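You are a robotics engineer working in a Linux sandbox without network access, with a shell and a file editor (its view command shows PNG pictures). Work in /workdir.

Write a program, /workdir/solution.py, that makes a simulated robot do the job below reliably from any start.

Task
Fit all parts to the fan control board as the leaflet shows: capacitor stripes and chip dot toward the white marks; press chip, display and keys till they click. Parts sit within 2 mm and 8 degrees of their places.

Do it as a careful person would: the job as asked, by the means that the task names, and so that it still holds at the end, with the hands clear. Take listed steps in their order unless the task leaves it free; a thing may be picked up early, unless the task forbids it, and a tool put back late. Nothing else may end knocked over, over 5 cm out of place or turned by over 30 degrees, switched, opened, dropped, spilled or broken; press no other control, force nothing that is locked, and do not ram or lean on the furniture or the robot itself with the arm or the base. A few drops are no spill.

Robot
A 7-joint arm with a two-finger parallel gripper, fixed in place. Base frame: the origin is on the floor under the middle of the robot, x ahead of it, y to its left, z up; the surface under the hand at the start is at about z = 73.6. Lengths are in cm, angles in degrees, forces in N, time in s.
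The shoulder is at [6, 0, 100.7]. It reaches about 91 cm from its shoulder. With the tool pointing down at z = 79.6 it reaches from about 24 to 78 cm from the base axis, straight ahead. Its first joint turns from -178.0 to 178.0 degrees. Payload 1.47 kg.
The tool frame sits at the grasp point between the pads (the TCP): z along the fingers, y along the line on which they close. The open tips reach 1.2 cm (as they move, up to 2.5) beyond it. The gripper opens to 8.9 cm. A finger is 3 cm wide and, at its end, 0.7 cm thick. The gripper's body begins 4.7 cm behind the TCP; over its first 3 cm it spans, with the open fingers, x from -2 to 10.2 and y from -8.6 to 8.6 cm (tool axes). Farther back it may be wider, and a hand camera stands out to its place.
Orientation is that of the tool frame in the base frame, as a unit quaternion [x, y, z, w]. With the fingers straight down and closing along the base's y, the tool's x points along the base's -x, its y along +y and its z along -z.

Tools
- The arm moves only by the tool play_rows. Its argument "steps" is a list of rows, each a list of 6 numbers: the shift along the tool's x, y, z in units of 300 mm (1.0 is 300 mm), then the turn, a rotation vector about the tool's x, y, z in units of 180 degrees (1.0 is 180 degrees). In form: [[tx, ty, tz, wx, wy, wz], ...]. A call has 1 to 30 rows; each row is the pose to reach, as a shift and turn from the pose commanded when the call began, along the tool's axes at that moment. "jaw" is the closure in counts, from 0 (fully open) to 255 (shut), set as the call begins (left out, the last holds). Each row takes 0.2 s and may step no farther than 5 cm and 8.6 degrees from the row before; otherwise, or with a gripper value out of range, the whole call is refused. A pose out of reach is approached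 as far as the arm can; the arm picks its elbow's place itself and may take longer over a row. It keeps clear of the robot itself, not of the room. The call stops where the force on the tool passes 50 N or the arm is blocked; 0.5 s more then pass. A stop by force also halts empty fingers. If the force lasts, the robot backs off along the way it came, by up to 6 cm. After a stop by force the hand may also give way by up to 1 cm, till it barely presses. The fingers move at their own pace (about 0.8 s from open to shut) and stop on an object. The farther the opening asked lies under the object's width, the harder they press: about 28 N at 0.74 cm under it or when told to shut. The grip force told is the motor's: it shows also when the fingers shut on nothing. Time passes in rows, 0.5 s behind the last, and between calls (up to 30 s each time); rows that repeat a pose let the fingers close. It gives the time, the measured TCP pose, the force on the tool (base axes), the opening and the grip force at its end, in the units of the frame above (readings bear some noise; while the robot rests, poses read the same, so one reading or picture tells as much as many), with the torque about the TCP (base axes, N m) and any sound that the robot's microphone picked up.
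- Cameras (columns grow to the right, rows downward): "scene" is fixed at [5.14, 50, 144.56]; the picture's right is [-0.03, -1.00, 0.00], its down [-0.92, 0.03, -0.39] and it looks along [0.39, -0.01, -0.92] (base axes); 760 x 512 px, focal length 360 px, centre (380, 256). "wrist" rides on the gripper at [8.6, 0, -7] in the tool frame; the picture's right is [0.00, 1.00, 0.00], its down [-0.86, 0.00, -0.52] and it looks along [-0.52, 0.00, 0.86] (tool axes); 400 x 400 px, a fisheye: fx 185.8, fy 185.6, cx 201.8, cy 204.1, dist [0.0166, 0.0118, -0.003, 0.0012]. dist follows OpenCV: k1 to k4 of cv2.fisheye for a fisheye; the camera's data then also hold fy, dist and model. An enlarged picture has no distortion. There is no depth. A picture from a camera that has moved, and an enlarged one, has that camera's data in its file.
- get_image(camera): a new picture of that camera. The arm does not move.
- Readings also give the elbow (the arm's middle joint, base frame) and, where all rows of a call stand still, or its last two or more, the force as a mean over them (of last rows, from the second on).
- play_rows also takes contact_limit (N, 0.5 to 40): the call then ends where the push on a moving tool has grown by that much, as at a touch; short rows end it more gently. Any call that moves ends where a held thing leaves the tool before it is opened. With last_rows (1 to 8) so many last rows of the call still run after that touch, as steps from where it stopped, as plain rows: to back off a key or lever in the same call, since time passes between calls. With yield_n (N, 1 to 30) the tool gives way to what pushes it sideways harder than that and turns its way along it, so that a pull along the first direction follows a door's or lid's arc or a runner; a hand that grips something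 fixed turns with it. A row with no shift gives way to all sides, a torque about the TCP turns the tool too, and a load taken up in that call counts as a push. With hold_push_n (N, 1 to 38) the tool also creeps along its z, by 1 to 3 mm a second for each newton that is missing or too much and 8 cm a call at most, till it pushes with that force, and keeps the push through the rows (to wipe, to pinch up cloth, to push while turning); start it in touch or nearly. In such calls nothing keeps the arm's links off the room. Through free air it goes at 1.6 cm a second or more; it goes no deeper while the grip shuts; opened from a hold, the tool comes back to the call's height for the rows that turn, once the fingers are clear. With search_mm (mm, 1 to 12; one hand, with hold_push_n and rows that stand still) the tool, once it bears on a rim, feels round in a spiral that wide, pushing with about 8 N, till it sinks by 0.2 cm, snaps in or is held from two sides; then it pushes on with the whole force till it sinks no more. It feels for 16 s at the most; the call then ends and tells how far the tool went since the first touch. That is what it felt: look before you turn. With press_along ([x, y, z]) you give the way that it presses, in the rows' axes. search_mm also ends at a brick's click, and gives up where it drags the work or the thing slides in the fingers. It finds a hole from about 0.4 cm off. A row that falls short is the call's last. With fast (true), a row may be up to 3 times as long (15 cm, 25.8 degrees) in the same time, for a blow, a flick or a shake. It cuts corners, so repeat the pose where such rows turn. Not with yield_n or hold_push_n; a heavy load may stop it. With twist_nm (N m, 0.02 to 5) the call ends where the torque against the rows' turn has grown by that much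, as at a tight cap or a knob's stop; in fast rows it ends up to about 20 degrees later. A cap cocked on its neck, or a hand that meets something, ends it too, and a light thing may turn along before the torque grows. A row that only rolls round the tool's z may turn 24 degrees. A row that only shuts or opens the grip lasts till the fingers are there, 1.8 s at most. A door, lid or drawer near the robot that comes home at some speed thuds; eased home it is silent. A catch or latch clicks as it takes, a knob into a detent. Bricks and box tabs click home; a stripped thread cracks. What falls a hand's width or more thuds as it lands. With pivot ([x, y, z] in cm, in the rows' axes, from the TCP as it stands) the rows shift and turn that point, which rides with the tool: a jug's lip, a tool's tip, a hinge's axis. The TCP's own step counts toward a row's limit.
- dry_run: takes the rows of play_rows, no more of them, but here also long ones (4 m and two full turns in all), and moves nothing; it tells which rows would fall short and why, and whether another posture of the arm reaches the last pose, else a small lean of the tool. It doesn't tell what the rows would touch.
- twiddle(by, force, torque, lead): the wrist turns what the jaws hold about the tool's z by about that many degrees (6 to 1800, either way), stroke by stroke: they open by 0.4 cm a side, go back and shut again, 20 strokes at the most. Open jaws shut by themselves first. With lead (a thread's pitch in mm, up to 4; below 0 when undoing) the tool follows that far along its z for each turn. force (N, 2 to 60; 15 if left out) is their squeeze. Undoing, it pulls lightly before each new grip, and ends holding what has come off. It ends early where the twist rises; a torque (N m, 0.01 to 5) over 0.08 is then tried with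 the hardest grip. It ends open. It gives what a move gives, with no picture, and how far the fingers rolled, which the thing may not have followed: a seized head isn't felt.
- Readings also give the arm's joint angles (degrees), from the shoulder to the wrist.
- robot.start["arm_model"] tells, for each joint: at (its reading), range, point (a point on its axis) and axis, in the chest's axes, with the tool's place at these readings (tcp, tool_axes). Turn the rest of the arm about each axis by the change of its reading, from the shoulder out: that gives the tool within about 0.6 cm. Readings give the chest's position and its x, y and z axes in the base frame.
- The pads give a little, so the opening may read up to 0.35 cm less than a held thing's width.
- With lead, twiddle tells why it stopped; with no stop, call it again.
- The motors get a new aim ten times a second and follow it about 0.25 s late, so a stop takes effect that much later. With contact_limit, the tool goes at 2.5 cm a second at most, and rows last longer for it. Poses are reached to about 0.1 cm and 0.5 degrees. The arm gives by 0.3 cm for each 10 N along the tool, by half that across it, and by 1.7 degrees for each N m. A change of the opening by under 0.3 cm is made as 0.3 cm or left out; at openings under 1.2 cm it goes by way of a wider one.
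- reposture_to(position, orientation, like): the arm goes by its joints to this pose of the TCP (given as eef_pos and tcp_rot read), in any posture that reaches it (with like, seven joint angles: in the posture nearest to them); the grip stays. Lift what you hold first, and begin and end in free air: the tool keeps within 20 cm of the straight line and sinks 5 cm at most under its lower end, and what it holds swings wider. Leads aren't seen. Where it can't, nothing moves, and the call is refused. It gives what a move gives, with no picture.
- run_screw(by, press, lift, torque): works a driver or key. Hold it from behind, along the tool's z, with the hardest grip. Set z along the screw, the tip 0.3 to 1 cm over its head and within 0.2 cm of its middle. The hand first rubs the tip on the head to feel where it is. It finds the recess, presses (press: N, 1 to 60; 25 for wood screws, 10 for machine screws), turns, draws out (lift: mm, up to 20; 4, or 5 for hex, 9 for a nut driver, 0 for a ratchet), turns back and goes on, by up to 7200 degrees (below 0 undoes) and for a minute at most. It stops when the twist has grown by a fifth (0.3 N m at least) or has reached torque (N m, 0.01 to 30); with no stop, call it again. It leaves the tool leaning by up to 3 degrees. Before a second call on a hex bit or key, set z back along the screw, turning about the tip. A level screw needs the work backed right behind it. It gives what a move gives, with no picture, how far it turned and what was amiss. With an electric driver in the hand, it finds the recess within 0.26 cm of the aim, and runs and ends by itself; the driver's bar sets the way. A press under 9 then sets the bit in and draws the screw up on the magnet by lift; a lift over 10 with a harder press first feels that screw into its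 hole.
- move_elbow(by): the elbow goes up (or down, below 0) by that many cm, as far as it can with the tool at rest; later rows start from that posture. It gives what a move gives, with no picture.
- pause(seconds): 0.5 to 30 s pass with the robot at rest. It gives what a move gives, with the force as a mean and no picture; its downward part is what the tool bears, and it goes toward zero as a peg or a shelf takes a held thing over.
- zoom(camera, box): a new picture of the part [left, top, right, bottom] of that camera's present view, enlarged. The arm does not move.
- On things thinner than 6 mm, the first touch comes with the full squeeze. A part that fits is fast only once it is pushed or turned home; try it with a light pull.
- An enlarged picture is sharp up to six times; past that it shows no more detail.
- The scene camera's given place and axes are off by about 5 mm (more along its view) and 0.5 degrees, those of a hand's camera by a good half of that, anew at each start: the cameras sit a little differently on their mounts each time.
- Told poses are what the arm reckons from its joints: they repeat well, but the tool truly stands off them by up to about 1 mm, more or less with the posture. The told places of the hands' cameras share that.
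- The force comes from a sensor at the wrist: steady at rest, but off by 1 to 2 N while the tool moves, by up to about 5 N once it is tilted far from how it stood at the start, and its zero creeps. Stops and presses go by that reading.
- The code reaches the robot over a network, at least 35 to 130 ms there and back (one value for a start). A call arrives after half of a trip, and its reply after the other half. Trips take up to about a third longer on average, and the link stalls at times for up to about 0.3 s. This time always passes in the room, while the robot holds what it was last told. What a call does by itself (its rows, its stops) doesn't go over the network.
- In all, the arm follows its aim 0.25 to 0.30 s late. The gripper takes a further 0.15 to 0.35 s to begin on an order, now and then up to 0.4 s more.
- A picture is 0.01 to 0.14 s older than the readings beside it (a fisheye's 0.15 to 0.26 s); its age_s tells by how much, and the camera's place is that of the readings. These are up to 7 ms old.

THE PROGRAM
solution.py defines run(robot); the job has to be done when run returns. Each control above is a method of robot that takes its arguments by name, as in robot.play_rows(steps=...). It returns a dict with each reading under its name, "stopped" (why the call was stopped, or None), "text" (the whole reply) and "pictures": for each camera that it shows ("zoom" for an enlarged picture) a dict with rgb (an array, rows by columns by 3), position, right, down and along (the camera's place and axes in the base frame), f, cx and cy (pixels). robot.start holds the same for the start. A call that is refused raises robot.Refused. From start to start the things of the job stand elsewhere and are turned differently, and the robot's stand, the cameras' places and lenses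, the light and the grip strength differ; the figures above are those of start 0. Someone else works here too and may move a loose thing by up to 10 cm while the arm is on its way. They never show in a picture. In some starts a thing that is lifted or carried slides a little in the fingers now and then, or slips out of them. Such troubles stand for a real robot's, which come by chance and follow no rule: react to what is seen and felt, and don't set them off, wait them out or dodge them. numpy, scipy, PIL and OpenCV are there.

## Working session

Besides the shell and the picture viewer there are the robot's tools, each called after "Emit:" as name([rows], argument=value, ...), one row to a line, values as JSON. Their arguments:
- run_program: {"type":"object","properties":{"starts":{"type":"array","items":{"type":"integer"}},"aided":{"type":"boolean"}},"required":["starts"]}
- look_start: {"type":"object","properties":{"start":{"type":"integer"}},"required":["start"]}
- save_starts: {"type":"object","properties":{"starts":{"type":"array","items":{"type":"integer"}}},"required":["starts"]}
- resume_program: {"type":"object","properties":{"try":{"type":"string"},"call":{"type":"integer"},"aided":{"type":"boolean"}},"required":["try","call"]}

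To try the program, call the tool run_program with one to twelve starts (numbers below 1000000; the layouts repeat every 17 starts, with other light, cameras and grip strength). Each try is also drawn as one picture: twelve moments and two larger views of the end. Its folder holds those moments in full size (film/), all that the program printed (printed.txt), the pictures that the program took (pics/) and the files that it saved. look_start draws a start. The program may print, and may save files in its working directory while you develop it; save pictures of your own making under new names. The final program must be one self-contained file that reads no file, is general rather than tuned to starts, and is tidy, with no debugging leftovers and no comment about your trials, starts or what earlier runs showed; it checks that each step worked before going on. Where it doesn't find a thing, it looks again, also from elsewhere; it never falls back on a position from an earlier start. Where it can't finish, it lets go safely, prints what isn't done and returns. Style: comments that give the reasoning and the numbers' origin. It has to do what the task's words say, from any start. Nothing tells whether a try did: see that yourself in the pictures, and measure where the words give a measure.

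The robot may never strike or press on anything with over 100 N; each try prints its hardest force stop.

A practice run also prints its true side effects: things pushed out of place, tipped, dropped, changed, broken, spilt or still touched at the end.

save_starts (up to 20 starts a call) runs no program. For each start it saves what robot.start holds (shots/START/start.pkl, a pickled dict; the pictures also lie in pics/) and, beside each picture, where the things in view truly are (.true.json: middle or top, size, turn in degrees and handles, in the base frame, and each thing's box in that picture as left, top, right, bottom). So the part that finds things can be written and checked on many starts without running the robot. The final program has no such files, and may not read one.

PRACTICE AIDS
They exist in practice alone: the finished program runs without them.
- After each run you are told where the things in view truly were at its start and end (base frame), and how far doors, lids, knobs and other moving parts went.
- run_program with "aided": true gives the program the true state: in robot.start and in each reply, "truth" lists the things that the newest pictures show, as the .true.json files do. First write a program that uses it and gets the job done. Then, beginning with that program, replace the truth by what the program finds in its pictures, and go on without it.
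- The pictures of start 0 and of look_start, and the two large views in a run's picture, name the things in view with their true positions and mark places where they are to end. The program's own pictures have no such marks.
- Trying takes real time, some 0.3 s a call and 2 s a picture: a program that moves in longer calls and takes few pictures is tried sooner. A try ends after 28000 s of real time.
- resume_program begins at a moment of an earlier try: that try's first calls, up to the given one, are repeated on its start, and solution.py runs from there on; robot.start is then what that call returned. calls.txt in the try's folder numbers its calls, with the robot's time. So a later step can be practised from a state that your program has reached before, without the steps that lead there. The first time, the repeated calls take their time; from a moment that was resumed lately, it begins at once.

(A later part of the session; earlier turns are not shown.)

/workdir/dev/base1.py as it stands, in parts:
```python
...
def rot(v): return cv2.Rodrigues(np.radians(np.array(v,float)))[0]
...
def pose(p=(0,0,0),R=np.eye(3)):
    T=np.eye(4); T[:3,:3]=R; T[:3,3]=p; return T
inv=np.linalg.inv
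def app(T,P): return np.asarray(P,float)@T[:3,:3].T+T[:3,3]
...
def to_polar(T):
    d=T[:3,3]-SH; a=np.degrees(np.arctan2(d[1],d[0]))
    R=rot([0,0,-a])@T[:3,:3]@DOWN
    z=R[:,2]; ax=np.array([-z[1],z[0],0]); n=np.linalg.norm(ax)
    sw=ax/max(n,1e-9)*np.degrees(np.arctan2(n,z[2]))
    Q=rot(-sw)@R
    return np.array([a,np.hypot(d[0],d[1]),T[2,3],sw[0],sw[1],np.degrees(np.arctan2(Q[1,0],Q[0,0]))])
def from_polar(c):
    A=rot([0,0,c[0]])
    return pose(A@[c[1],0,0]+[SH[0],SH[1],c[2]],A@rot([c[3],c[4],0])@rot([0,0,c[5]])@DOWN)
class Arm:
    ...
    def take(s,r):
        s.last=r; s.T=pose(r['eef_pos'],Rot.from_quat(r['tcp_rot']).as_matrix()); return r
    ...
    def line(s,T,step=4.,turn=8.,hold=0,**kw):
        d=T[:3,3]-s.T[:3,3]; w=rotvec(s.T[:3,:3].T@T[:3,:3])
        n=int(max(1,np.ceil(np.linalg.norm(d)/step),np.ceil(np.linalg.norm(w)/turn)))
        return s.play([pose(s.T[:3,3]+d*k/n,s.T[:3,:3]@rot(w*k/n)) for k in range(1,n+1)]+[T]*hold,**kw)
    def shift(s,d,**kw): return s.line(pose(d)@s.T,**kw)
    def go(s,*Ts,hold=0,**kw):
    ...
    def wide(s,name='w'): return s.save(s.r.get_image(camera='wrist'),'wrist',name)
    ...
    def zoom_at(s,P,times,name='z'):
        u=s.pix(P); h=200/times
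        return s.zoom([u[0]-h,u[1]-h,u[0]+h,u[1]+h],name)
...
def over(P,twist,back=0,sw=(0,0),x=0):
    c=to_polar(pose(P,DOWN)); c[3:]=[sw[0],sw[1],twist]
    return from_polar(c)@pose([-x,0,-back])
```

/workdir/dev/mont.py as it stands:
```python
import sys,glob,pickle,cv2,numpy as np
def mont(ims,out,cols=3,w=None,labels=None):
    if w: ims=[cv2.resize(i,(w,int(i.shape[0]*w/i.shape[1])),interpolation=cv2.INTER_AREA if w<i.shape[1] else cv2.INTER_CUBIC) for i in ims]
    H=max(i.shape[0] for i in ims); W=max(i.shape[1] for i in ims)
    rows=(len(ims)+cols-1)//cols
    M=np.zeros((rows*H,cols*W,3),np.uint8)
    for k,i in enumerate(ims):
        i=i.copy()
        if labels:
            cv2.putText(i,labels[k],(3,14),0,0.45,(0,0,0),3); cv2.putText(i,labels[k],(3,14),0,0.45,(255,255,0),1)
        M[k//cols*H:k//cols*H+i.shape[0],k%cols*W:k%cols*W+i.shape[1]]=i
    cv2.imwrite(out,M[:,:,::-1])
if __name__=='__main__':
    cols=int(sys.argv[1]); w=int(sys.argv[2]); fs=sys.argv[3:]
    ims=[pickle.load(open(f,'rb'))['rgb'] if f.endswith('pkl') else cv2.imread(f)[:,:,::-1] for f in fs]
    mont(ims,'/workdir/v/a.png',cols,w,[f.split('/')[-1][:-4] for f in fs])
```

```bash
cd /workdir; ls runs; cat runs/*_start9/printed.txt; df -h /workdir | tail -1
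```

```text
002_start0
003_start3
005_start14
005_start9
[69.2, -20.7, -23.1, 117.2, -8.3, 81.9, -112.1]
clock: 2.0
eef_pos: [34.97, 24.97, 108.04]
tcp_rot: [0.166, 0.986, 0.0, 0.001]
wrist_force: [0.2, -0.1, 0.0]
moment: [0.02, 0.04, 0.0]
width: 8.87
grip_force: 0.0
joint angles: [69.2, -20.6, -23.3, 117.1, -8.2, 82.0, -112.4]
elbow: [5.9, -6.19, 129.8]
out of reach, approached as far as the arm can: row 1
chest position: [-0.01, 0.01, 100.7]
chest axes: [[1.0, 0.0, 0.0], [0.0, 1.0, 0.0], [0.0, 0.0, 1.0]]
-130 [15.1, -13.9, -5.6, 149.9, -2.3, 43.8, 131.8]
-90 [22.1, -14.0, -12.4, 149.9, -4.7, 43.6, 94.0]
0 [34.2, -14.7, -24.8, 149.6, -8.6, 44.1, 6.2]
0 [18.3, -37.2, -31.1, 180.2, -63.4, 8.5, 39.6]
90 [75.1, -30.0, -65.2, 147.6, -35.0, 52.0, -63.0]
140 [82.0, -40.3, -70.8, 146.7, -45.6, 58.4, -105.0]
time 305.82804441452026 160.7
[-0.03  0.06 -0.01]
[ 0.    0.02 -0.04] [ 0.23  0.   -0.23]
[ 0.    0.02 -0.04] [ 0.23  0.   -0.23]
[ 0.    0.02 -0.04] [ 0.23  0.   -0.23]
[ 0.01  0.02 -0.04] [ 0.23  0.   -0.23]
0.02 [-0.01  0.    0.  ]
0.02 [0.09 0.07 0.01]
0.05 [0.   0.   0.13]
0.05 [ 0.02  0.14 -0.03]
-0.05 [ 0.   -0.01  0.  ]
-0.05 [-0.03 -0.13 -0.11]
0.1 [0.09 0.1  0.17]
-0.1 [-0.07 -0.1  -0.12]
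0.3 [0.28 0.29 0.33]
-0.3 [-0.33 -0.3  -0.37]
{'stopped': None, 'text': 'would fall short: row 2 (row 2: the arm is stretched; short by 12.2 cm and 0.0 degrees; no clear posture reaches the last pose from here)', 'would fall short': 'row 2 (row 2: the arm is stretched; short by 12.2 cm and 0.0 degrees; no clear posture reaches the last pose from here)', 'truth': [{'name': 'fan control board', 'centre': [40.6, 5.9, 75.1], 'size': [28.4, 13.2, 4.0], 'yaw': -9.0, 'tilt': 0, 'foot_top_z': [73.1, 77.1]}, {'name': 'round buzzer', 'centre': [34.8, 48.3, 73.8], 'size': [1.7, 1.7, 1.7], 'yaw': -86.0, 'tilt': 31, 'foot_top_z': [72.7, 75.0]}, {'name': 'terminal strip', 'centre': [40.9, 35.4, 75.0], 'size': [2.4, 1.2, 2.0], 'yaw': -89.0, 'tilt': 0, 'foot_top_z': [74.0, 76.0]}, {'name': 'blue relay', 'centre': [46.3, 35.5, 75.0], 'size': [1.9, 1.6, 2.0], 'yaw': -89.0, 'tilt': 0, 'foot_top_z': [74.0, 76.0]}, {'name': 'blue relay', 'centre': [46.4, 30.2, 75.0], 'size': [1.9, 1.6, 2.0], 'yaw': -89.0, 'tilt': 0, 'foot_top_z': [74.0, 76.0]}, {'name': 'blue relay', 'centre': [46.5, 24.9, 75.0], 'size': [1.9, 1.6, 2.0], 'yaw': -89.0, 'tilt': 0, 'foot_top_z': [74.0, 76.0]}, {'name': 'small purple capacitor', 'centre': [47.4, -22.2, 75.2], 'size': [1.3, 1.3, 2.5], 'yaw': 91.0, 'tilt': 0, 'foot_top_z': [74.0, 76.5]}, {'name': 'small purple capacitor', 'centre': [47.5, -27.5, 75.2], 'size': [1.3, 1.3, 2.5], 'yaw': -89.0, 'tilt': 0, 'foot_top_z': [74.0, 76.5]}, {'name': 'tall brown capacitor', 'centre': [31.1, -37.5, 73.9], 'size': [1.6, 1.6, 3.1], 'yaw': 45.0, 'tilt': 90, 'foot_top_z': [73.0, 74.7]}, {'name': 'tall brown capacitor', 'centre': [47.3, -16.9, 75.5], 'size': [1.6, 1.6, 3.1], 'yaw': 91.0, 'tilt': 0, 'foot_top_z': [74.0, 77.1]}, {'name': 'yellow filter capacitor', 'centre': [44.9, 46.4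, 73.6], 'size': [2.6, 1.1, 2.4], 'yaw': -61.0, 'tilt': 90, 'foot_top_z': [73.1, 74.2]}, {'name': 'copper choke', 'centre': [36.9, 39.9, 73.8], 'size': [1.5, 1.5, 2.4], 'yaw': -14.0, 'tilt': 90, 'foot_top_z': [72.8, 74.9]}, {'name': 'finned board cooler', 'centre': [40.8, -36.7, 73.9], 'size': [2.3, 1.6, 3.0], 'yaw': -150.0, 'tilt': 90, 'foot_top_z': [73.1, 74.7]}, {'name': 'grey motor capacitor', 'centre': [59.1, -19.1, 73.8], 'size': [3.2, 1.4, 2.9], 'yaw': -47.0, 'tilt': 90, 'foot_top_z': [73.1, 74.5]}, {'name': 'small transformer', 'centre': [57.0, 44.8, 74.7], 'size': [3.2, 2.6, 3.3], 'yaw': -145.0, 'tilt': 0, 'foot_top_z': [73.1, 76.4]}, {'name': 'long chip', 'centre': [41.1, 24.8, 74.5], 'size': [3.7, 1.6, 0.9], 'yaw': -89.0, 'tilt': 0, 'foot_top_z': [74.1, 75.0]}], 'pictures': {}}
/dev/vda        252G  1.6G   80G   2% /
```

```bash
cd /workdir; R=runs/005_start9; python3 dev/mont.py 3 600 $R/*hand.pkl; cp v/a.png v/b.png; python3 - <<'E'
import sys,glob,pickle; sys.path.insert(0,'dev')
from mont import mont
fs=sorted(glob.glob('runs/005_start9/*.pkl'))[29:74]
fs=fs[:9]+fs[18:]
ims=[pickle.load(open(f,'rb'))['rgb'][50:350,50:350] for f in fs]
mont(ims[:18],'v/a.png',6); mont(ims[18:],'v/c.png',6)
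E
```

```text
(no output)
```

View /workdir/v/a.png

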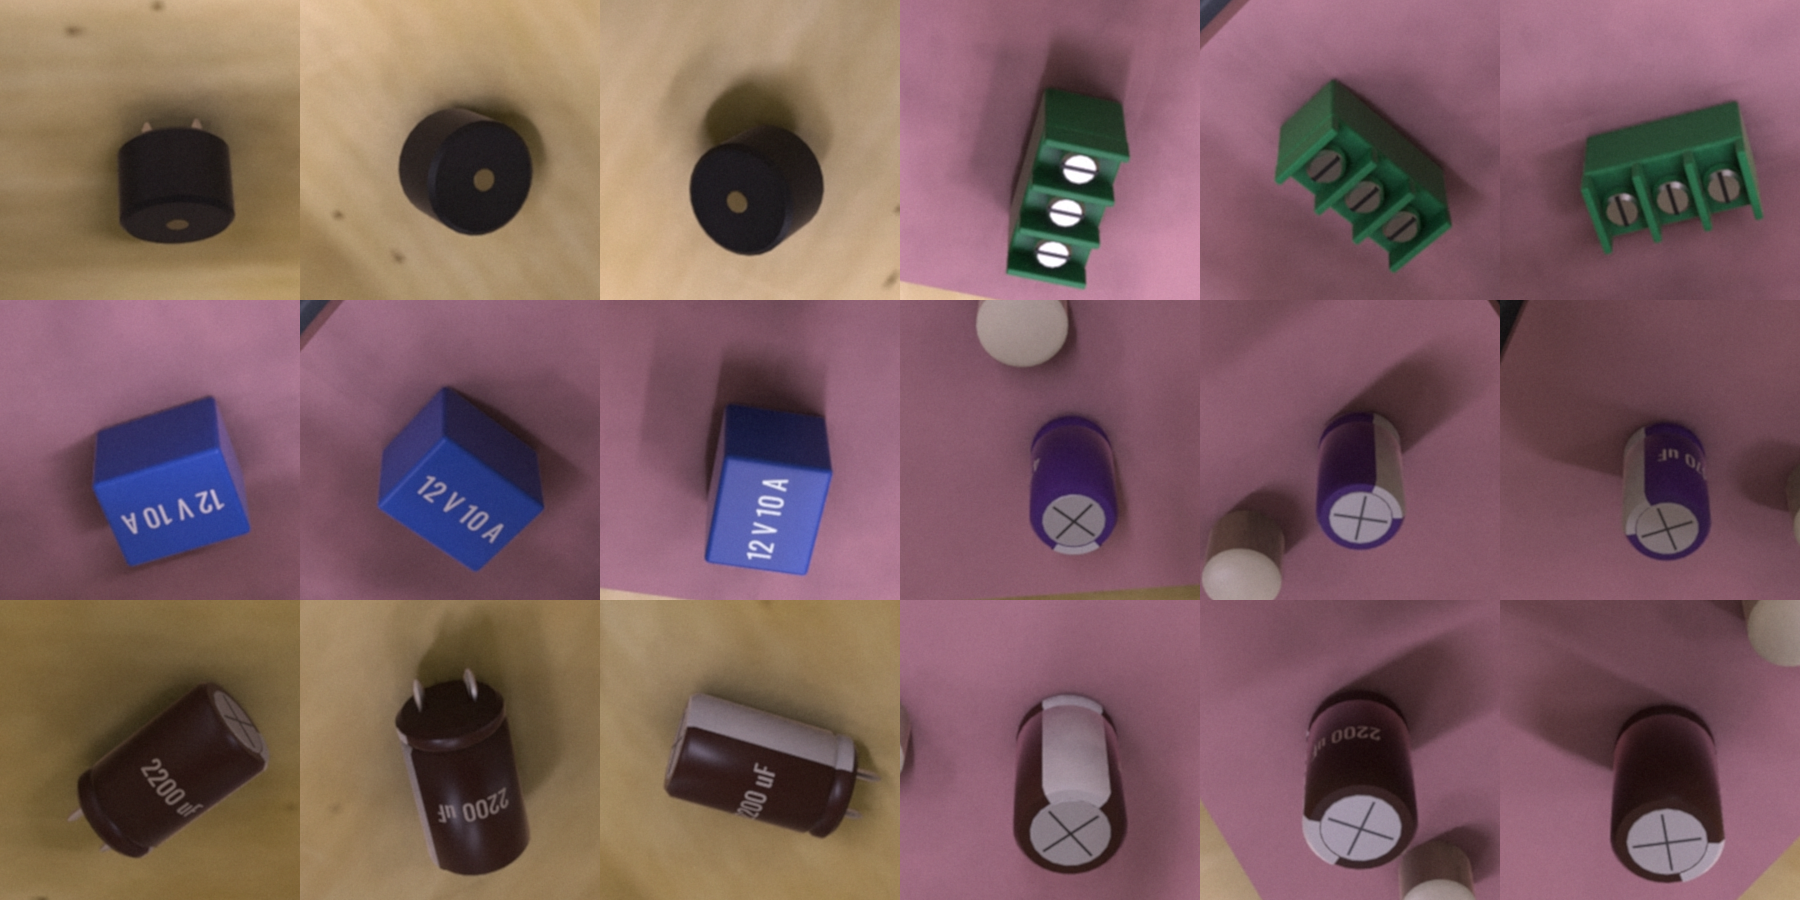

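View /workdir/v/c.png

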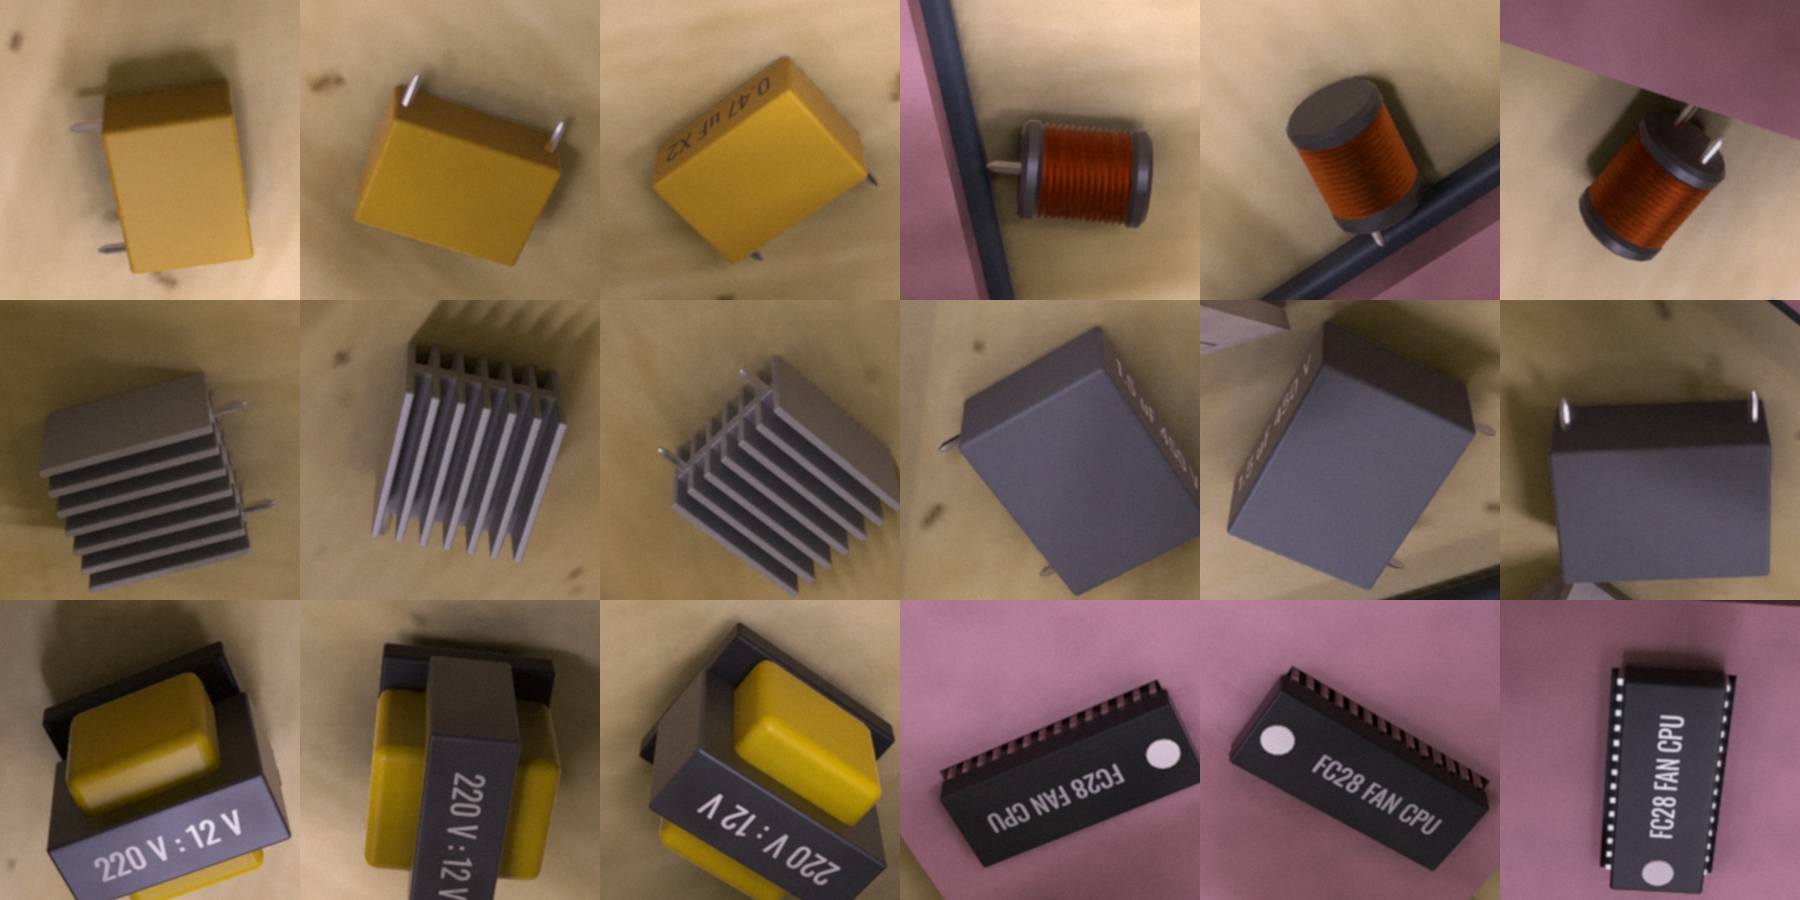

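View /workdir/v/b.png

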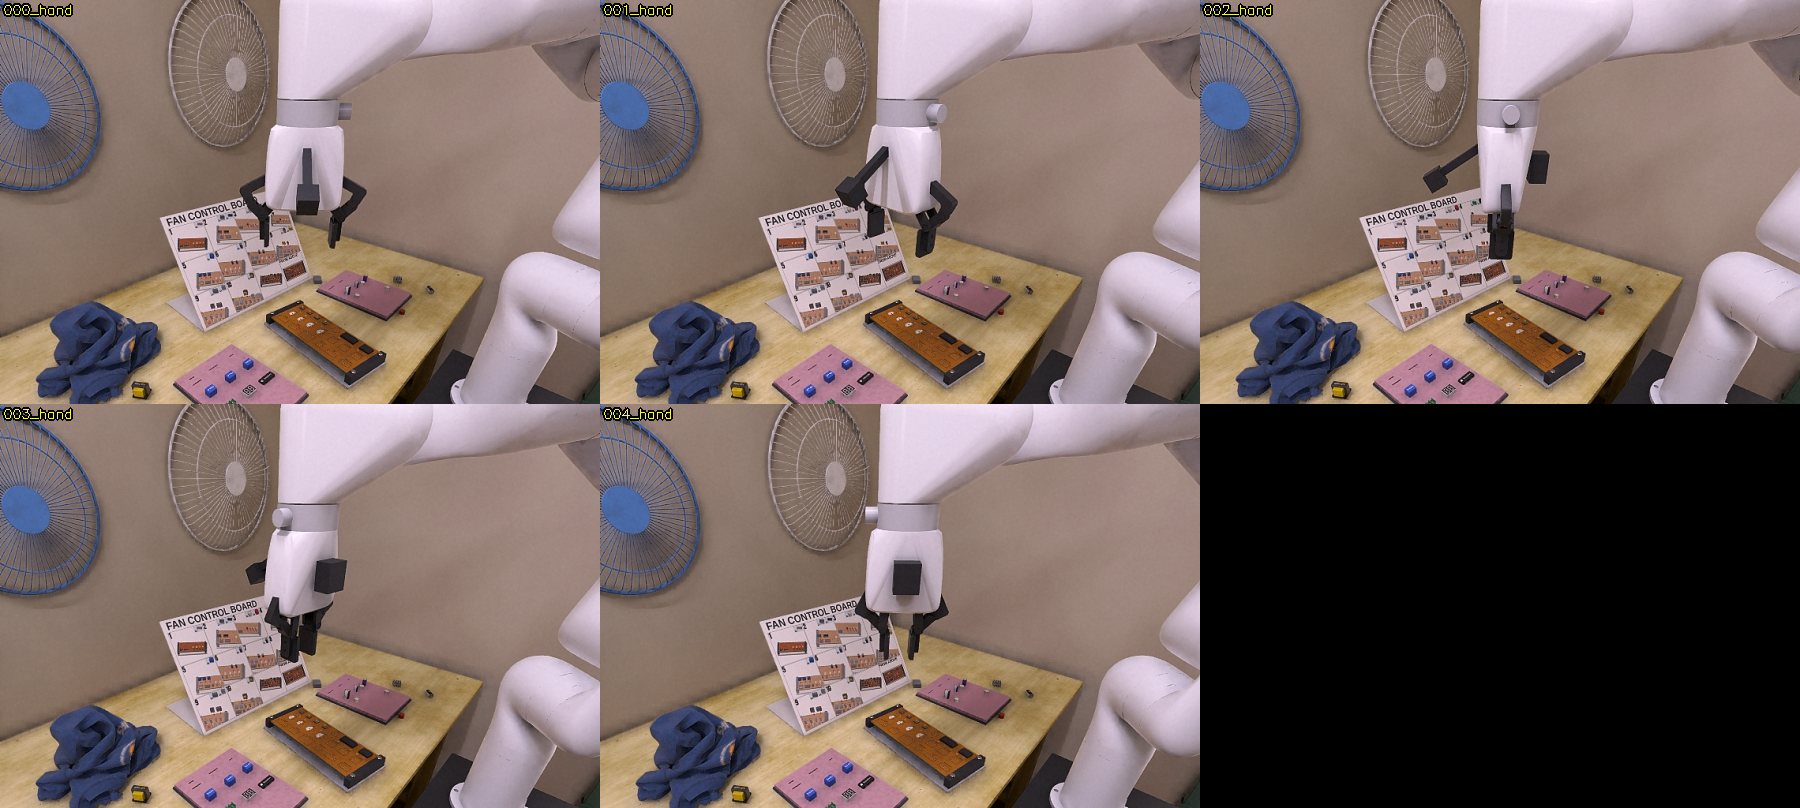

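```bash
cd /workdir; cat > dev/ba.py <<'E'
import sys,glob,pickle; sys.path.insert(0,'/workdir/dev')
from base1 import *
from mont import mont
from scipy.optimize import least_squares
from scipy import ndimage
def camT(p): 
    R=np.array([p['right'],p['down'],p['along']]).T; U,_,V=np.linalg.svd(R); return pose(p['position'],U@V)
def K(p): return np.array([[p['f'],0,p['cx']-OFF],[0,p['f'],p['cy']-OFF],[0,0,1]])
OFF=0.5
def proj(p,C,P):
    v=app(inv(C),P)@K(p).T; return v[...,:2]/v[...,2:]
def ortho(p,C,B,half,s):
    M=inv(C)@B; H=K(p)@M[:3,[0,1,3]]@np.array([[1/s,0,-half[0]],[0,-1/s,half[1]],[0,0,1]])
    return cv2.warpPerspective(p['rgb'],H,(int(2*half[0]*s),int(2*half[1]*s)),flags=cv2.WARP_INVERSE_MAP|cv2.INTER_CUBIC),H
def holes(p,C,B):
    s=40; o,H=ortho(p,C,B,(15,7),s); g=o[...,1].astype(np.float32)
    y,x=np.mgrid[-11:12,-11:12]/s; r=np.hypot(x,y); t=cv2.GaussianBlur(np.where(r<.12,0,np.where(r<.19,1,.45)).astype(np.float32),(0,0),1.2)
    m=cv2.matchTemplate(g,t,cv2.TM_CCOEFF_NORMED); out=[]
    for i,j in zip(*np.nonzero((m==ndimage.maximum_filter(m,9))&(m>.7))):
        if not(0<i<m.shape[0]-1 and 0<j<m.shape[1]-1): continue
        dx=(m[i,j+1]-m[i,j-1])/(2*(2*m[i,j]-m[i,j+1]-m[i,j-1])); dy=(m[i+1,j]-m[i-1,j])/(2*(2*m[i,j]-m[i+1,j]-m[i-1,j]))
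        q=np.array([j+11+dx,i+11+dy,1]); u=H@q; out.append([q[0]/s-15,7-q[1]/s,u[0]/u[2],u[1]/u[2],m[i,j]])
    return np.array(out).reshape(-1,5)
if __name__=='__main__':
  for run in ('005_start9','005_start14'):
    ps=[pickle.load(open(f,'rb')) for f in sorted(glob.glob(f'runs/{run}/*board.pkl')) if 'cooler' not in f]
    b=ps[0]['truth'][0]; B0=pose(np.array(b['centre'])+[0,0,1.2],rot([0,0,b['yaw']]))
    ps=[p for k,p in enumerate(ps) if k%4]
    D=[holes(p,camT(p),B0) for p in ps]; print([len(d) for d in D])
    ref=[]
    for d in D[6:9]:
        for h in d:
            if not any(np.hypot(*(h[:2]-r))<.25 for r in ref): ref.append(h[:2])
    obs=[]
    for g in range(0,len(ps),3):
        A=np.vstack(D[g:g+3])[:,:2]; R_=np.array(ref)
        dd=(R_[None]-A[:,None]).reshape(-1,2); dd=dd[np.hypot(*dd.T)<2]
        sh=max(dd,key=lambda d:(np.hypot(*(dd-d).T)<.25).sum()); sh=dd[np.hypot(*(dd-sh).T)<.3].mean(0)
        A1=np.c_[A,np.ones(len(A))]; W=np.r_[np.eye(2),[sh]]
        for it in range(5):
            e=np.linalg.norm((A1@W)[:,None]-R_[None],axis=2); ok=e.min(1)<.25; W=np.linalg.lstsq(A1[ok],R_[e.argmin(1)[ok]],rcond=None)[0]
        for k in range(g,g+3):
            for h in D[k]:
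                q=np.r_[h[:2],1]@W; e=np.hypot(*(np.array(ref)-q).T)
                if e.min()>.3: ref.append(q); obs.append((k,len(ref)-1,h[2],h[3]))
                elif e.min()<.15: obs.append((k,e.argmin(),h[2],h[3]))
    obs=np.array(obs); ref=np.array(ref); n=len(ref)
    def un(x): return pose(x[:3],rot(x[3:6])),B0@pose(x[6:9],rot(x[9:12])),np.c_[x[12:12+2*n].reshape(-1,2),np.zeros(n)],x[12+2*n:].reshape(-1,6)
    for OFF,sig in ((0,.03),(.5,.001),(.5,.03)):
      def res(x):
        X,B,Hh,E=un(x); out=[]
        for k,p in enumerate(ps):
            o=obs[obs[:,0]==k]; e=E[k//3]; out.append((proj(p,camT(p)@pose(e[:3],rot(e[3:]))@X,app(B,Hh[o[:,1].astype(int)]))-o[:,2:]).ravel())
        return np.r_[np.concatenate(out),x[[6,7,11]]*10,(E/[sig,sig,sig,2*sig,2*sig,2*sig]*.3).ravel()]
      r=least_squares(res,np.r_[np.zeros(12),ref.ravel(),np.zeros(36)],loss='soft_l1',f_scale=.3)
      print(OFF,sig,'rms',np.sqrt(np.mean(r.fun[:2*len(obs)]**2)),'X',r.x[:6].round(3),'B',r.x[6:12].round(3))
    X,B,Hh,E=un(r.x); print(E.round(3))
    o=np.lexsort((Hh[:,0],np.round(Hh[:,1]/3.5))); print([(round(float(Hh[i,0]),2),round(float(Hh[i,1]),2),int((obs[:,1]==i).sum())) for i in o])
    pickle.dump((X,B),open(f'runs/{run}/cal.pk','wb'))
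    if run.endswith('9'):
        acc=np.zeros((840,1800,3),np.uint8)
        for k in (9,11,10):
            e=E[k//3]; im,_=ortho(ps[k],camT(ps[k])@pose(e[:3],rot(e[3:]))@X,B,(15,7),60); m=cv2.erode((im.sum(2)>0).astype(np.uint8),np.ones((9,9)))>0; acc[m]=im[m]
        for k in (6,8,7):
            e=E[k//3]; im,_=ortho(ps[k],camT(ps[k])@pose(e[:3],rot(e[3:]))@X,B,(15,7),60); m=cv2.erode((im.sum(2)>0).astype(np.uint8),np.ones((9,9)))>0; acc[m]=im[m]
        for x in range(-14,15):
            for y in range(-6,7): cv2.circle(acc,(900+60*x,420-60*y),2 if x%5 or y%5 else 4,(0,255,255),-1)
        cv2.imwrite('v/a.png',acc[:,:,::-1]); print('cam',app(inv(B),camT(ps[7])[:3,3]))
E
python3 dev/ba.py
```

```text
[12, 17, 6, 15, 16, 10, 19, 21, 9, 15, 19, 10, 16, 18, 9, 16, 19, 12]
0 0.03 rms 0.08161129757861896 X [-0.238 -0.214 -1.133 -0.078  0.103  0.463] B [-0.    -0.     0.113  0.087 -0.054 -0.   ]
0.5 0.001 rms 0.12246195369811962 X [-0.17  -0.429  2.4   -0.049  0.024  0.554] B [-0.     0.     0.105  0.095 -0.094  0.   ]
0.5 0.03 rms 0.0758975782673128 X [-0.24  -0.257 -0.579 -0.049  0.083  0.447] B [ 0.    -0.     0.107  0.091 -0.049 -0.   ]
[[ 0.002 -0.019 -0.005  0.05   0.006  0.023]
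 [ 0.003 -0.016 -0.005  0.011 -0.015  0.015]
 [ 0.001  0.023 -0.001 -0.015  0.008 -0.023]
 [-0.082  0.001 -0.002 -0.003 -0.037 -0.027]
 [ 0.011 -0.004  0.005 -0.006  0.014 -0.006]
 [ 0.013  0.018  0.008 -0.027  0.019  0.018]]
[(-1.63, -3.64, 11), (-0.85, -3.64, 10), (-11.25, 0.15, 5), (-9.91, -0.37, 6), (-9.9, 0.66, 6), (-7.64, 0.12, 7), (-6.31, -0.41, 10), (-6.3, 0.62, 10), (-4.04, 0.09, 12), (-2.71, -0.44, 12), (-2.7, 0.59, 12), (-0.05, -0.15, 7), (3.55, -0.19, 12), (7.06, -0.01, 8), (10.25, -0.04, 3), (-11.33, 3.86, 4), (-10.55, 3.85, 4), (-9.76, 3.84, 7), (-7.58, 3.83, 8), (-5.27, 3.8, 10), (-3.11, 3.79, 12), (-2.34, 3.78, 10), (0.36, 2.83, 7), (0.89, 4.68, 10), (1.92, 4.67, 11), (2.42, 2.81, 12), (5.1, 3.71, 12), (6.95, 3.7, 8), (9.14, 3.68, 8), (11.97, 3.65, 5)]
cam [ 8.17046842  2.8676083  16.83165665]
[14, 18, 9, 14, 14, 8, 19, 20, 9, 16, 18, 10, 16, 17, 10, 16, 20, 11]
0 0.03 rms 0.05860260718500242 X [-0.08   0.211 -1.373 -0.101  0.163  0.13 ] B [ 0.     0.     0.049  0.072  0.001 -0.   ]
0.5 0.001 rms 0.10426912824033317 X [-0.077 -0.029  1.54  -0.05   0.147  0.131] B [ 0.     0.     0.023  0.112  0.021 -0.   ]
0.5 0.03 rms 0.06963620311641629 X [-8.000e-02 -1.000e-03  1.121e+00 -7.200e-02  1.540e-01  1.000e-01] B [-0.    0.    0.03  0.08 -0.    0.  ]
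[[ 0.002 -0.007  0.006 -0.003 -0.008  0.003]
 [-0.008  0.004  0.004 -0.002  0.008  0.005]
 [ 0.002 -0.002  0.01   0.006 -0.006  0.009]
 [ 0.007  0.001 -0.002  0.011  0.008  0.002]
 [ 0.001 -0.004 -0.01  -0.003 -0.004 -0.03 ]
 [-0.004  0.007 -0.007 -0.01   0.002  0.007]]
[(-1.43, -3.43, 10), (-0.71, -3.42, 9), (-10.33, -0.06, 6), (-9.1, 0.42, 5), (-9.09, -0.53, 5), (-7.01, -0.04, 7), (-5.78, 0.44, 12), (-5.78, -0.51, 12), (-3.69, -0.03, 10), (-2.47, 0.45, 12), (-2.46, -0.5, 12), (-0.02, -0.2, 7), (3.29, -0.19, 12), (6.52, 0.02, 8), (9.46, 0.03, 7), (-10.45, 3.35, 6), (-9.73, 3.35, 5), (-9.0, 3.36, 6), (-7.0, 3.37, 9), (-4.87, 3.38, 9), (-2.88, 3.39, 12), (-2.17, 3.39, 10), (0.32, 2.55, 6), (0.78, 4.25, 7), (1.73, 4.26, 9), (2.21, 2.56, 12), (4.67, 3.42, 12), (6.38, 3.43, 8), (8.39, 3.44, 8), (11.0, 3.45, 6)]
```

View /workdir/v/a.png

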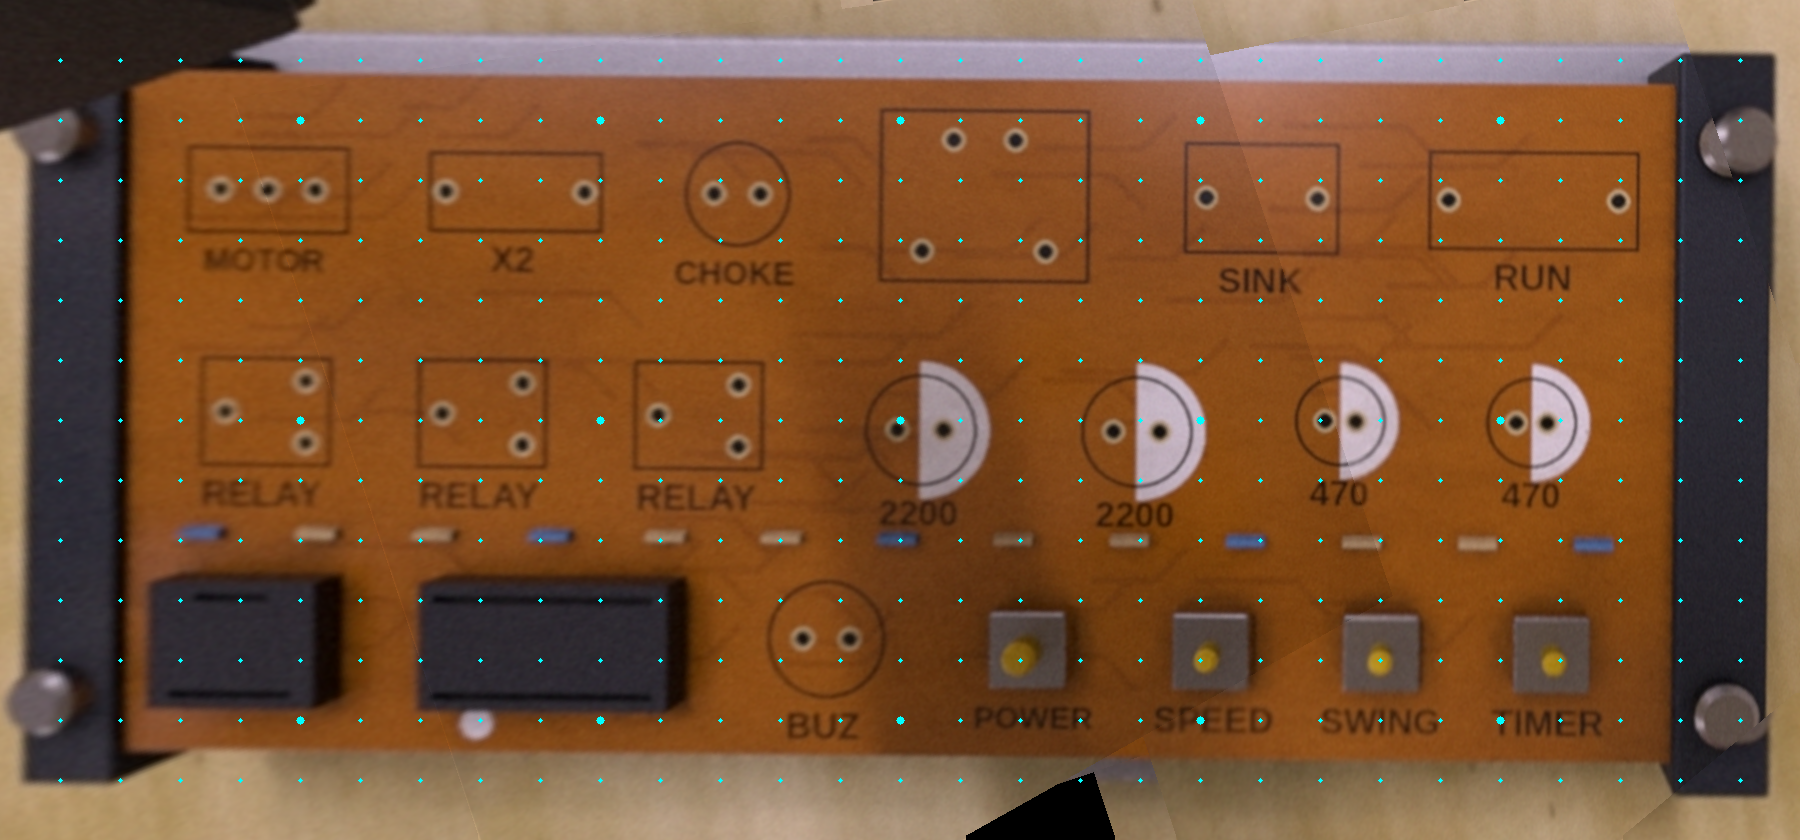

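```bash
cd /workdir; python3 - <<'E'
import pickle,glob,json
seen={}
for f in sorted(glob.glob('runs/005_start9/*.pkl')):
    p=pickle.load(open(f,'rb'))
    for t in p['truth'] or []: seen.setdefault((t['name'],tuple(t['centre'])),(f[-22:],t['size'],t['yaw'],t['foot_top_z']))
for k,v in list(seen.items())[16:]: print(k,v)
print(len(seen))
names={}
for f in glob.glob('shots/*/pics/*.true.json'):
    for t in json.load(open(f))['things']: names.setdefault(t['name'],[]).append((f,t))
for n,v in names.items(): 
    if len(v)<50: print(n,len(v),v[0])
E
```

```text
16
two-digit display 6 ('shots/21/pics/000_wrist.true.json', {'name': 'two-digit display', 'centre': [45.4, 55.9, 76.6], 'size': [2.5, 1.9, 1.3], 'yaw': -95.0, 'tilt': 0, 'foot_top_z': [76.0, 77.3], 'box': [243, 216, 254, 224]})
capacitor foam pad 2 ('shots/15/pics/000_wrist.true.json', {'name': 'capacitor foam pad', 'centre': [62.9, 25.8, 75.6], 'size': [17.2, 22.8, 1.4], 'yaw': -43.0, 'tilt': 0, 'foot_top_z': [74.9, 76.3], 'box': [144, 192, 240, 266]})
```

```bash
cd /workdir; python3 - <<'E'
import sys; sys.path.insert(0,'dev')
from ba import *
ps=[pickle.load(open(f,'rb')) for f in sorted(glob.glob('runs/005_start9/*_ov.pkl'))]
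print(ps[0]['f'])
B=pose([45,5,74.8],rot([0,0,-90]))
ims=[]
for p in ps[:1]+ps[2:3]:
    o,_=ortho(p,camT(p),B,(60,35),7)
    for x in range(10,81,10):
        for y in range(-50,61,10):
            q=app(inv(B),[x,y,74.8]); u=(int((q[0]+60)*7),int((35-q[1])*7)); cv2.circle(o,u,2,(0,255,255),-1)
            if x%20==0 and y%20==0: cv2.putText(o,f'{x},{y}',u,0,.35,(0,255,255))
    ims.append(o)
mont(ims,'v/a.png',2)
E
```

```text
184.8
```

View /workdir/v/a.png

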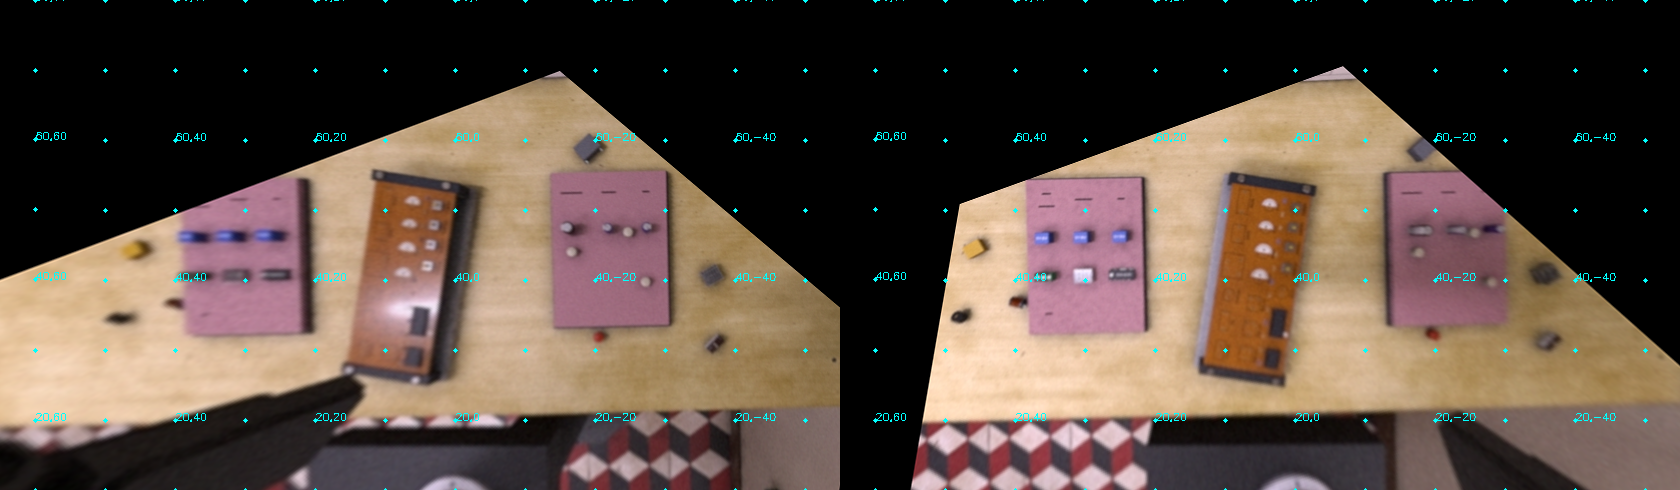

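```bash
cd /workdir; cat >> dev/base1.py <<'E'
import builtins
def print(*a):
    with open('log.txt','a') as f: builtins.print(*a,file=f)
def brief(r): return {k:v for k,v in r.items() if k not in('text','truth','pictures','chest axes','chest position','elbow','joint angles',"joints allow a turn about the tool's z of",'tcp_rot')}
E
cat > dev/t3.py <<'E'
def run(robot):
    a=Arm(robot)
    TT=robot.start['truth']; T={t['name']:t for t in TT}
    b=T['fan control board']; c=np.array(b['centre']); B=pose(c+[0,0,1.25],rot([0,0,b['yaw']])); tz=c[2]-2
    a.go(over([35,25,108],np.clip(to_polar(a.T)[5],-120,120)))
    for tw,off,back in ((-130,(0,0),10),(-90,(8,0),6),(0,(-6,0),16),(0,(7,0),6),(90,(0,-4),6),(140,(6,0),14)):
        a.go(over(app(B,[*off,0]),tw,back),hold=3,jaw=0); a.take(robot.pause(seconds=.5))
        a.zoom_at(B[:3,3],1.7,'board')
        for x in (-8,0,8): a.zoom_at(app(B,[x,0,0]),3.3,'board')
    for name,P in (('socket1',app(B,[-10.2,-3.5,.5])),('socket2',app(B,[-5.3,-3.5,.5])),('stem1',app(B,[3.7,-3.5,.5])),('stem2',app(B,[9.2,-3.5,.5])),('display',[41,30.1,75]),('white_key',[39.8,-27.3,75]),('red_key',[32,-20.3,73.6])):
        for tw in ((-120,0,120) if to_polar(a.T)[5]<0 else (120,0,-120)):
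            a.go(over(P,tw,7),hold=3)
            a.zoom_at(P,6,name)
    for P in ([44.5,-22.2,74.5],[43.7,30.2,74.5]):
        for tw in (-90,90):
            a.go(over(P,tw,16),hold=3); a.zoom_at(P,1.9,'pad')
    for az in (-20,30):
        a.go(from_polar([az,40,108,0,-20,150]),hold=3); a.zoom_at([75,5,85],1.5,'leaf'); a.wide()
    a.go(from_polar([45,50,108,0,-20,150]),hold=3); a.zoom_at([70,55,78],2,'cloth')
    a.go(over([30,-8,90],90),hold=2); a.go(over([30,-8,78],90),hold=2)
    for jaw in (0,100,150,185,220,255):
        a.shift([0,0,0],jaw=jaw); a.zoom_at(app(a.T,[0,0,1]),1.9 if jaw<150 else 3.2,'finger')
    for jaw in (255,185,130):
        a.line(over([30,-8,76.1],90),jaw=jaw,hold=3); print('jaw',brief(a.last))
        r=a.shift([0,0,-1],step=.1,contact_limit=3); print(brief(r))
        for k in range(3): r=a.shift([0,0,-.15],hold=2); print(brief(r))
        r=a.shift([0,0,0],hold=2); print('still',brief(r))
        r=a.shift([0,0,1.],hold=2); print('up',brief(r))
    a.shift([0,0,10])
E
cat dev/base1.py dev/t3.py > solution.py
```

```text
(no output)
```

Emit:
run_program(starts=[9], aided=true)

```text
start 9: the program crashed; ended at 99 s after 89 calls; force stops 0; side effects: none; picture: runs/006_start9/film.png
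truly, at the start (base frame, cm): fan control board middle [40.6, 5.9, 75.1], turned -9.0 degrees; round buzzer middle [34.8, 48.3, 73.8], turned -86.0 degrees; terminal strip middle [40.9, 35.4, 75.0], turned -89.0 degrees; blue relay middle [46.3, 35.5, 75.0], turned -89.0 degrees; blue relay middle [46.4, 30.2, 75.0], turned -89.0 degrees; blue relay middle [46.5, 24.9, 75.0], turned -89.0 degrees; small purple capacitor middle [47.4, -22.2, 75.2], turned 91.0 degrees; small purple capacitor middle [47.5, -27.5, 75.2], turned -89.0 degrees; tall brown capacitor middle [31.1, -37.5, 73.9], turned 45.0 degrees; tall brown capacitor middle [47.3, -16.9, 75.5], turned 91.0 degrees; yellow filter capacitor middle [44.9, 46.4, 73.6], turned -61.0 degrees; copper choke middle [36.9, 39.9, 73.8], turned -14.0 degrees; finned board cooler middle [40.8, -36.7, 73.9], turned -150.0 degrees; grey motor capacitor middle [59.1, -19.1, 73.8], turned -47.0 degrees; small transformer middle [57.0, 44.8, 74.7], turned -145.0 degrees; long chip middle [41.1, 24.8, 74.5], turned -89.0 degrees
truly, at the end (base frame, cm): fan control board middle [40.6, 5.9, 75.1], turned -9.0 degrees; round buzzer middle [34.8, 48.3, 73.8], turned -86.0 degrees; terminal strip middle [40.9, 35.4, 75.0], turned -89.0 degrees; blue relay middle [46.3, 35.5, 75.0], turned -89.0 degrees; blue relay middle [46.4, 30.2, 75.0], turned -89.0 degrees; blue relay middle [46.5, 24.9, 75.0], turned -89.0 degrees; small purple capacitor middle [47.4, -22.2, 75.2], turned 91.0 degrees; small purple capacitor middle [47.5, -27.5, 75.2], turned -89.0 degrees; tall brown capacitor middle [31.1, -37.5, 73.9], turned 45.0 degrees; tall brown capacitor middle [47.3, -16.9, 75.5], turned 91.0 degrees; yellow filter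 capacitor middle [44.9, 46.4, 73.6], turned -61.0 degrees; copper choke middle [36.9, 39.9, 73.8], turned -14.0 degrees; finned board cooler middle [40.8, -36.7, 73.9], turned -150.0 degrees; grey motor capacitor middle [59.1, -19.1, 73.8], turned -47.0 degrees; small transformer middle [57.0, 44.8, 74.7], turned -145.0 degrees; long chip middle [41.1, 24.8, 74.5], turned -89.0 degrees
Traceback (most recent call last):
  File "solution.py", line 96, in run
    a.go(from_polar([az,40,108,0,-20,150]),hold=3); a.zoom_at([75,5,85],1.5,'leaf'); a.wide()
                                                    ~~~~~~~~~^^^^^^^^^^^^^^^^^^^^^^
  File "solution.py", line 66, in zoom_at
    return s.zoom([u[0]-h,u[1]-h,u[0]+h,u[1]+h],name)
           ~~~~~~^^^^^^^^^^^^^^^^^^^^^^^^^^^^^^^^^^^^
  File "solution.py", line 58, in zoom
    return s.save(s.r.zoom(camera=camera,box=[int(round(b)) for b in box]),'zoom',name)
                  ~~~~~~~~^^^^^^^^^^^^^^^^^^^^^^^^^^^^^^^^^^^^^^^^^^^^^^^^
Refused: 470 is not a number from 0 to 400
```

```bash
cd /workdir; R=$(ls -d runs/*_start9 | tail -1); echo $R; cut -c1-260 $R/log.txt; sed -i "s/for run in ('005_start9','005_start14')/for run in sys.argv[1:]/" dev/ba.py; python3 dev/ba.py $(basename $R); python3 - $R <<'E'
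import sys,glob,pickle; sys.path.insert(0,'dev')
from mont import mont
fs=sorted(glob.glob(sys.argv[1]+'/*.pkl'))[24:45]
fs=fs[:9]+fs[12:]
ims=[pickle.load(open(f,'rb'))['rgb'] for f in fs]
mont([i if k<9 else i[50:350,50:350] for k,i in enumerate(ims)],'v/b.png',6,300)
E
```

```text
runs/006_start9cut: runs/006_start9/log.txt: No such file or directory
```

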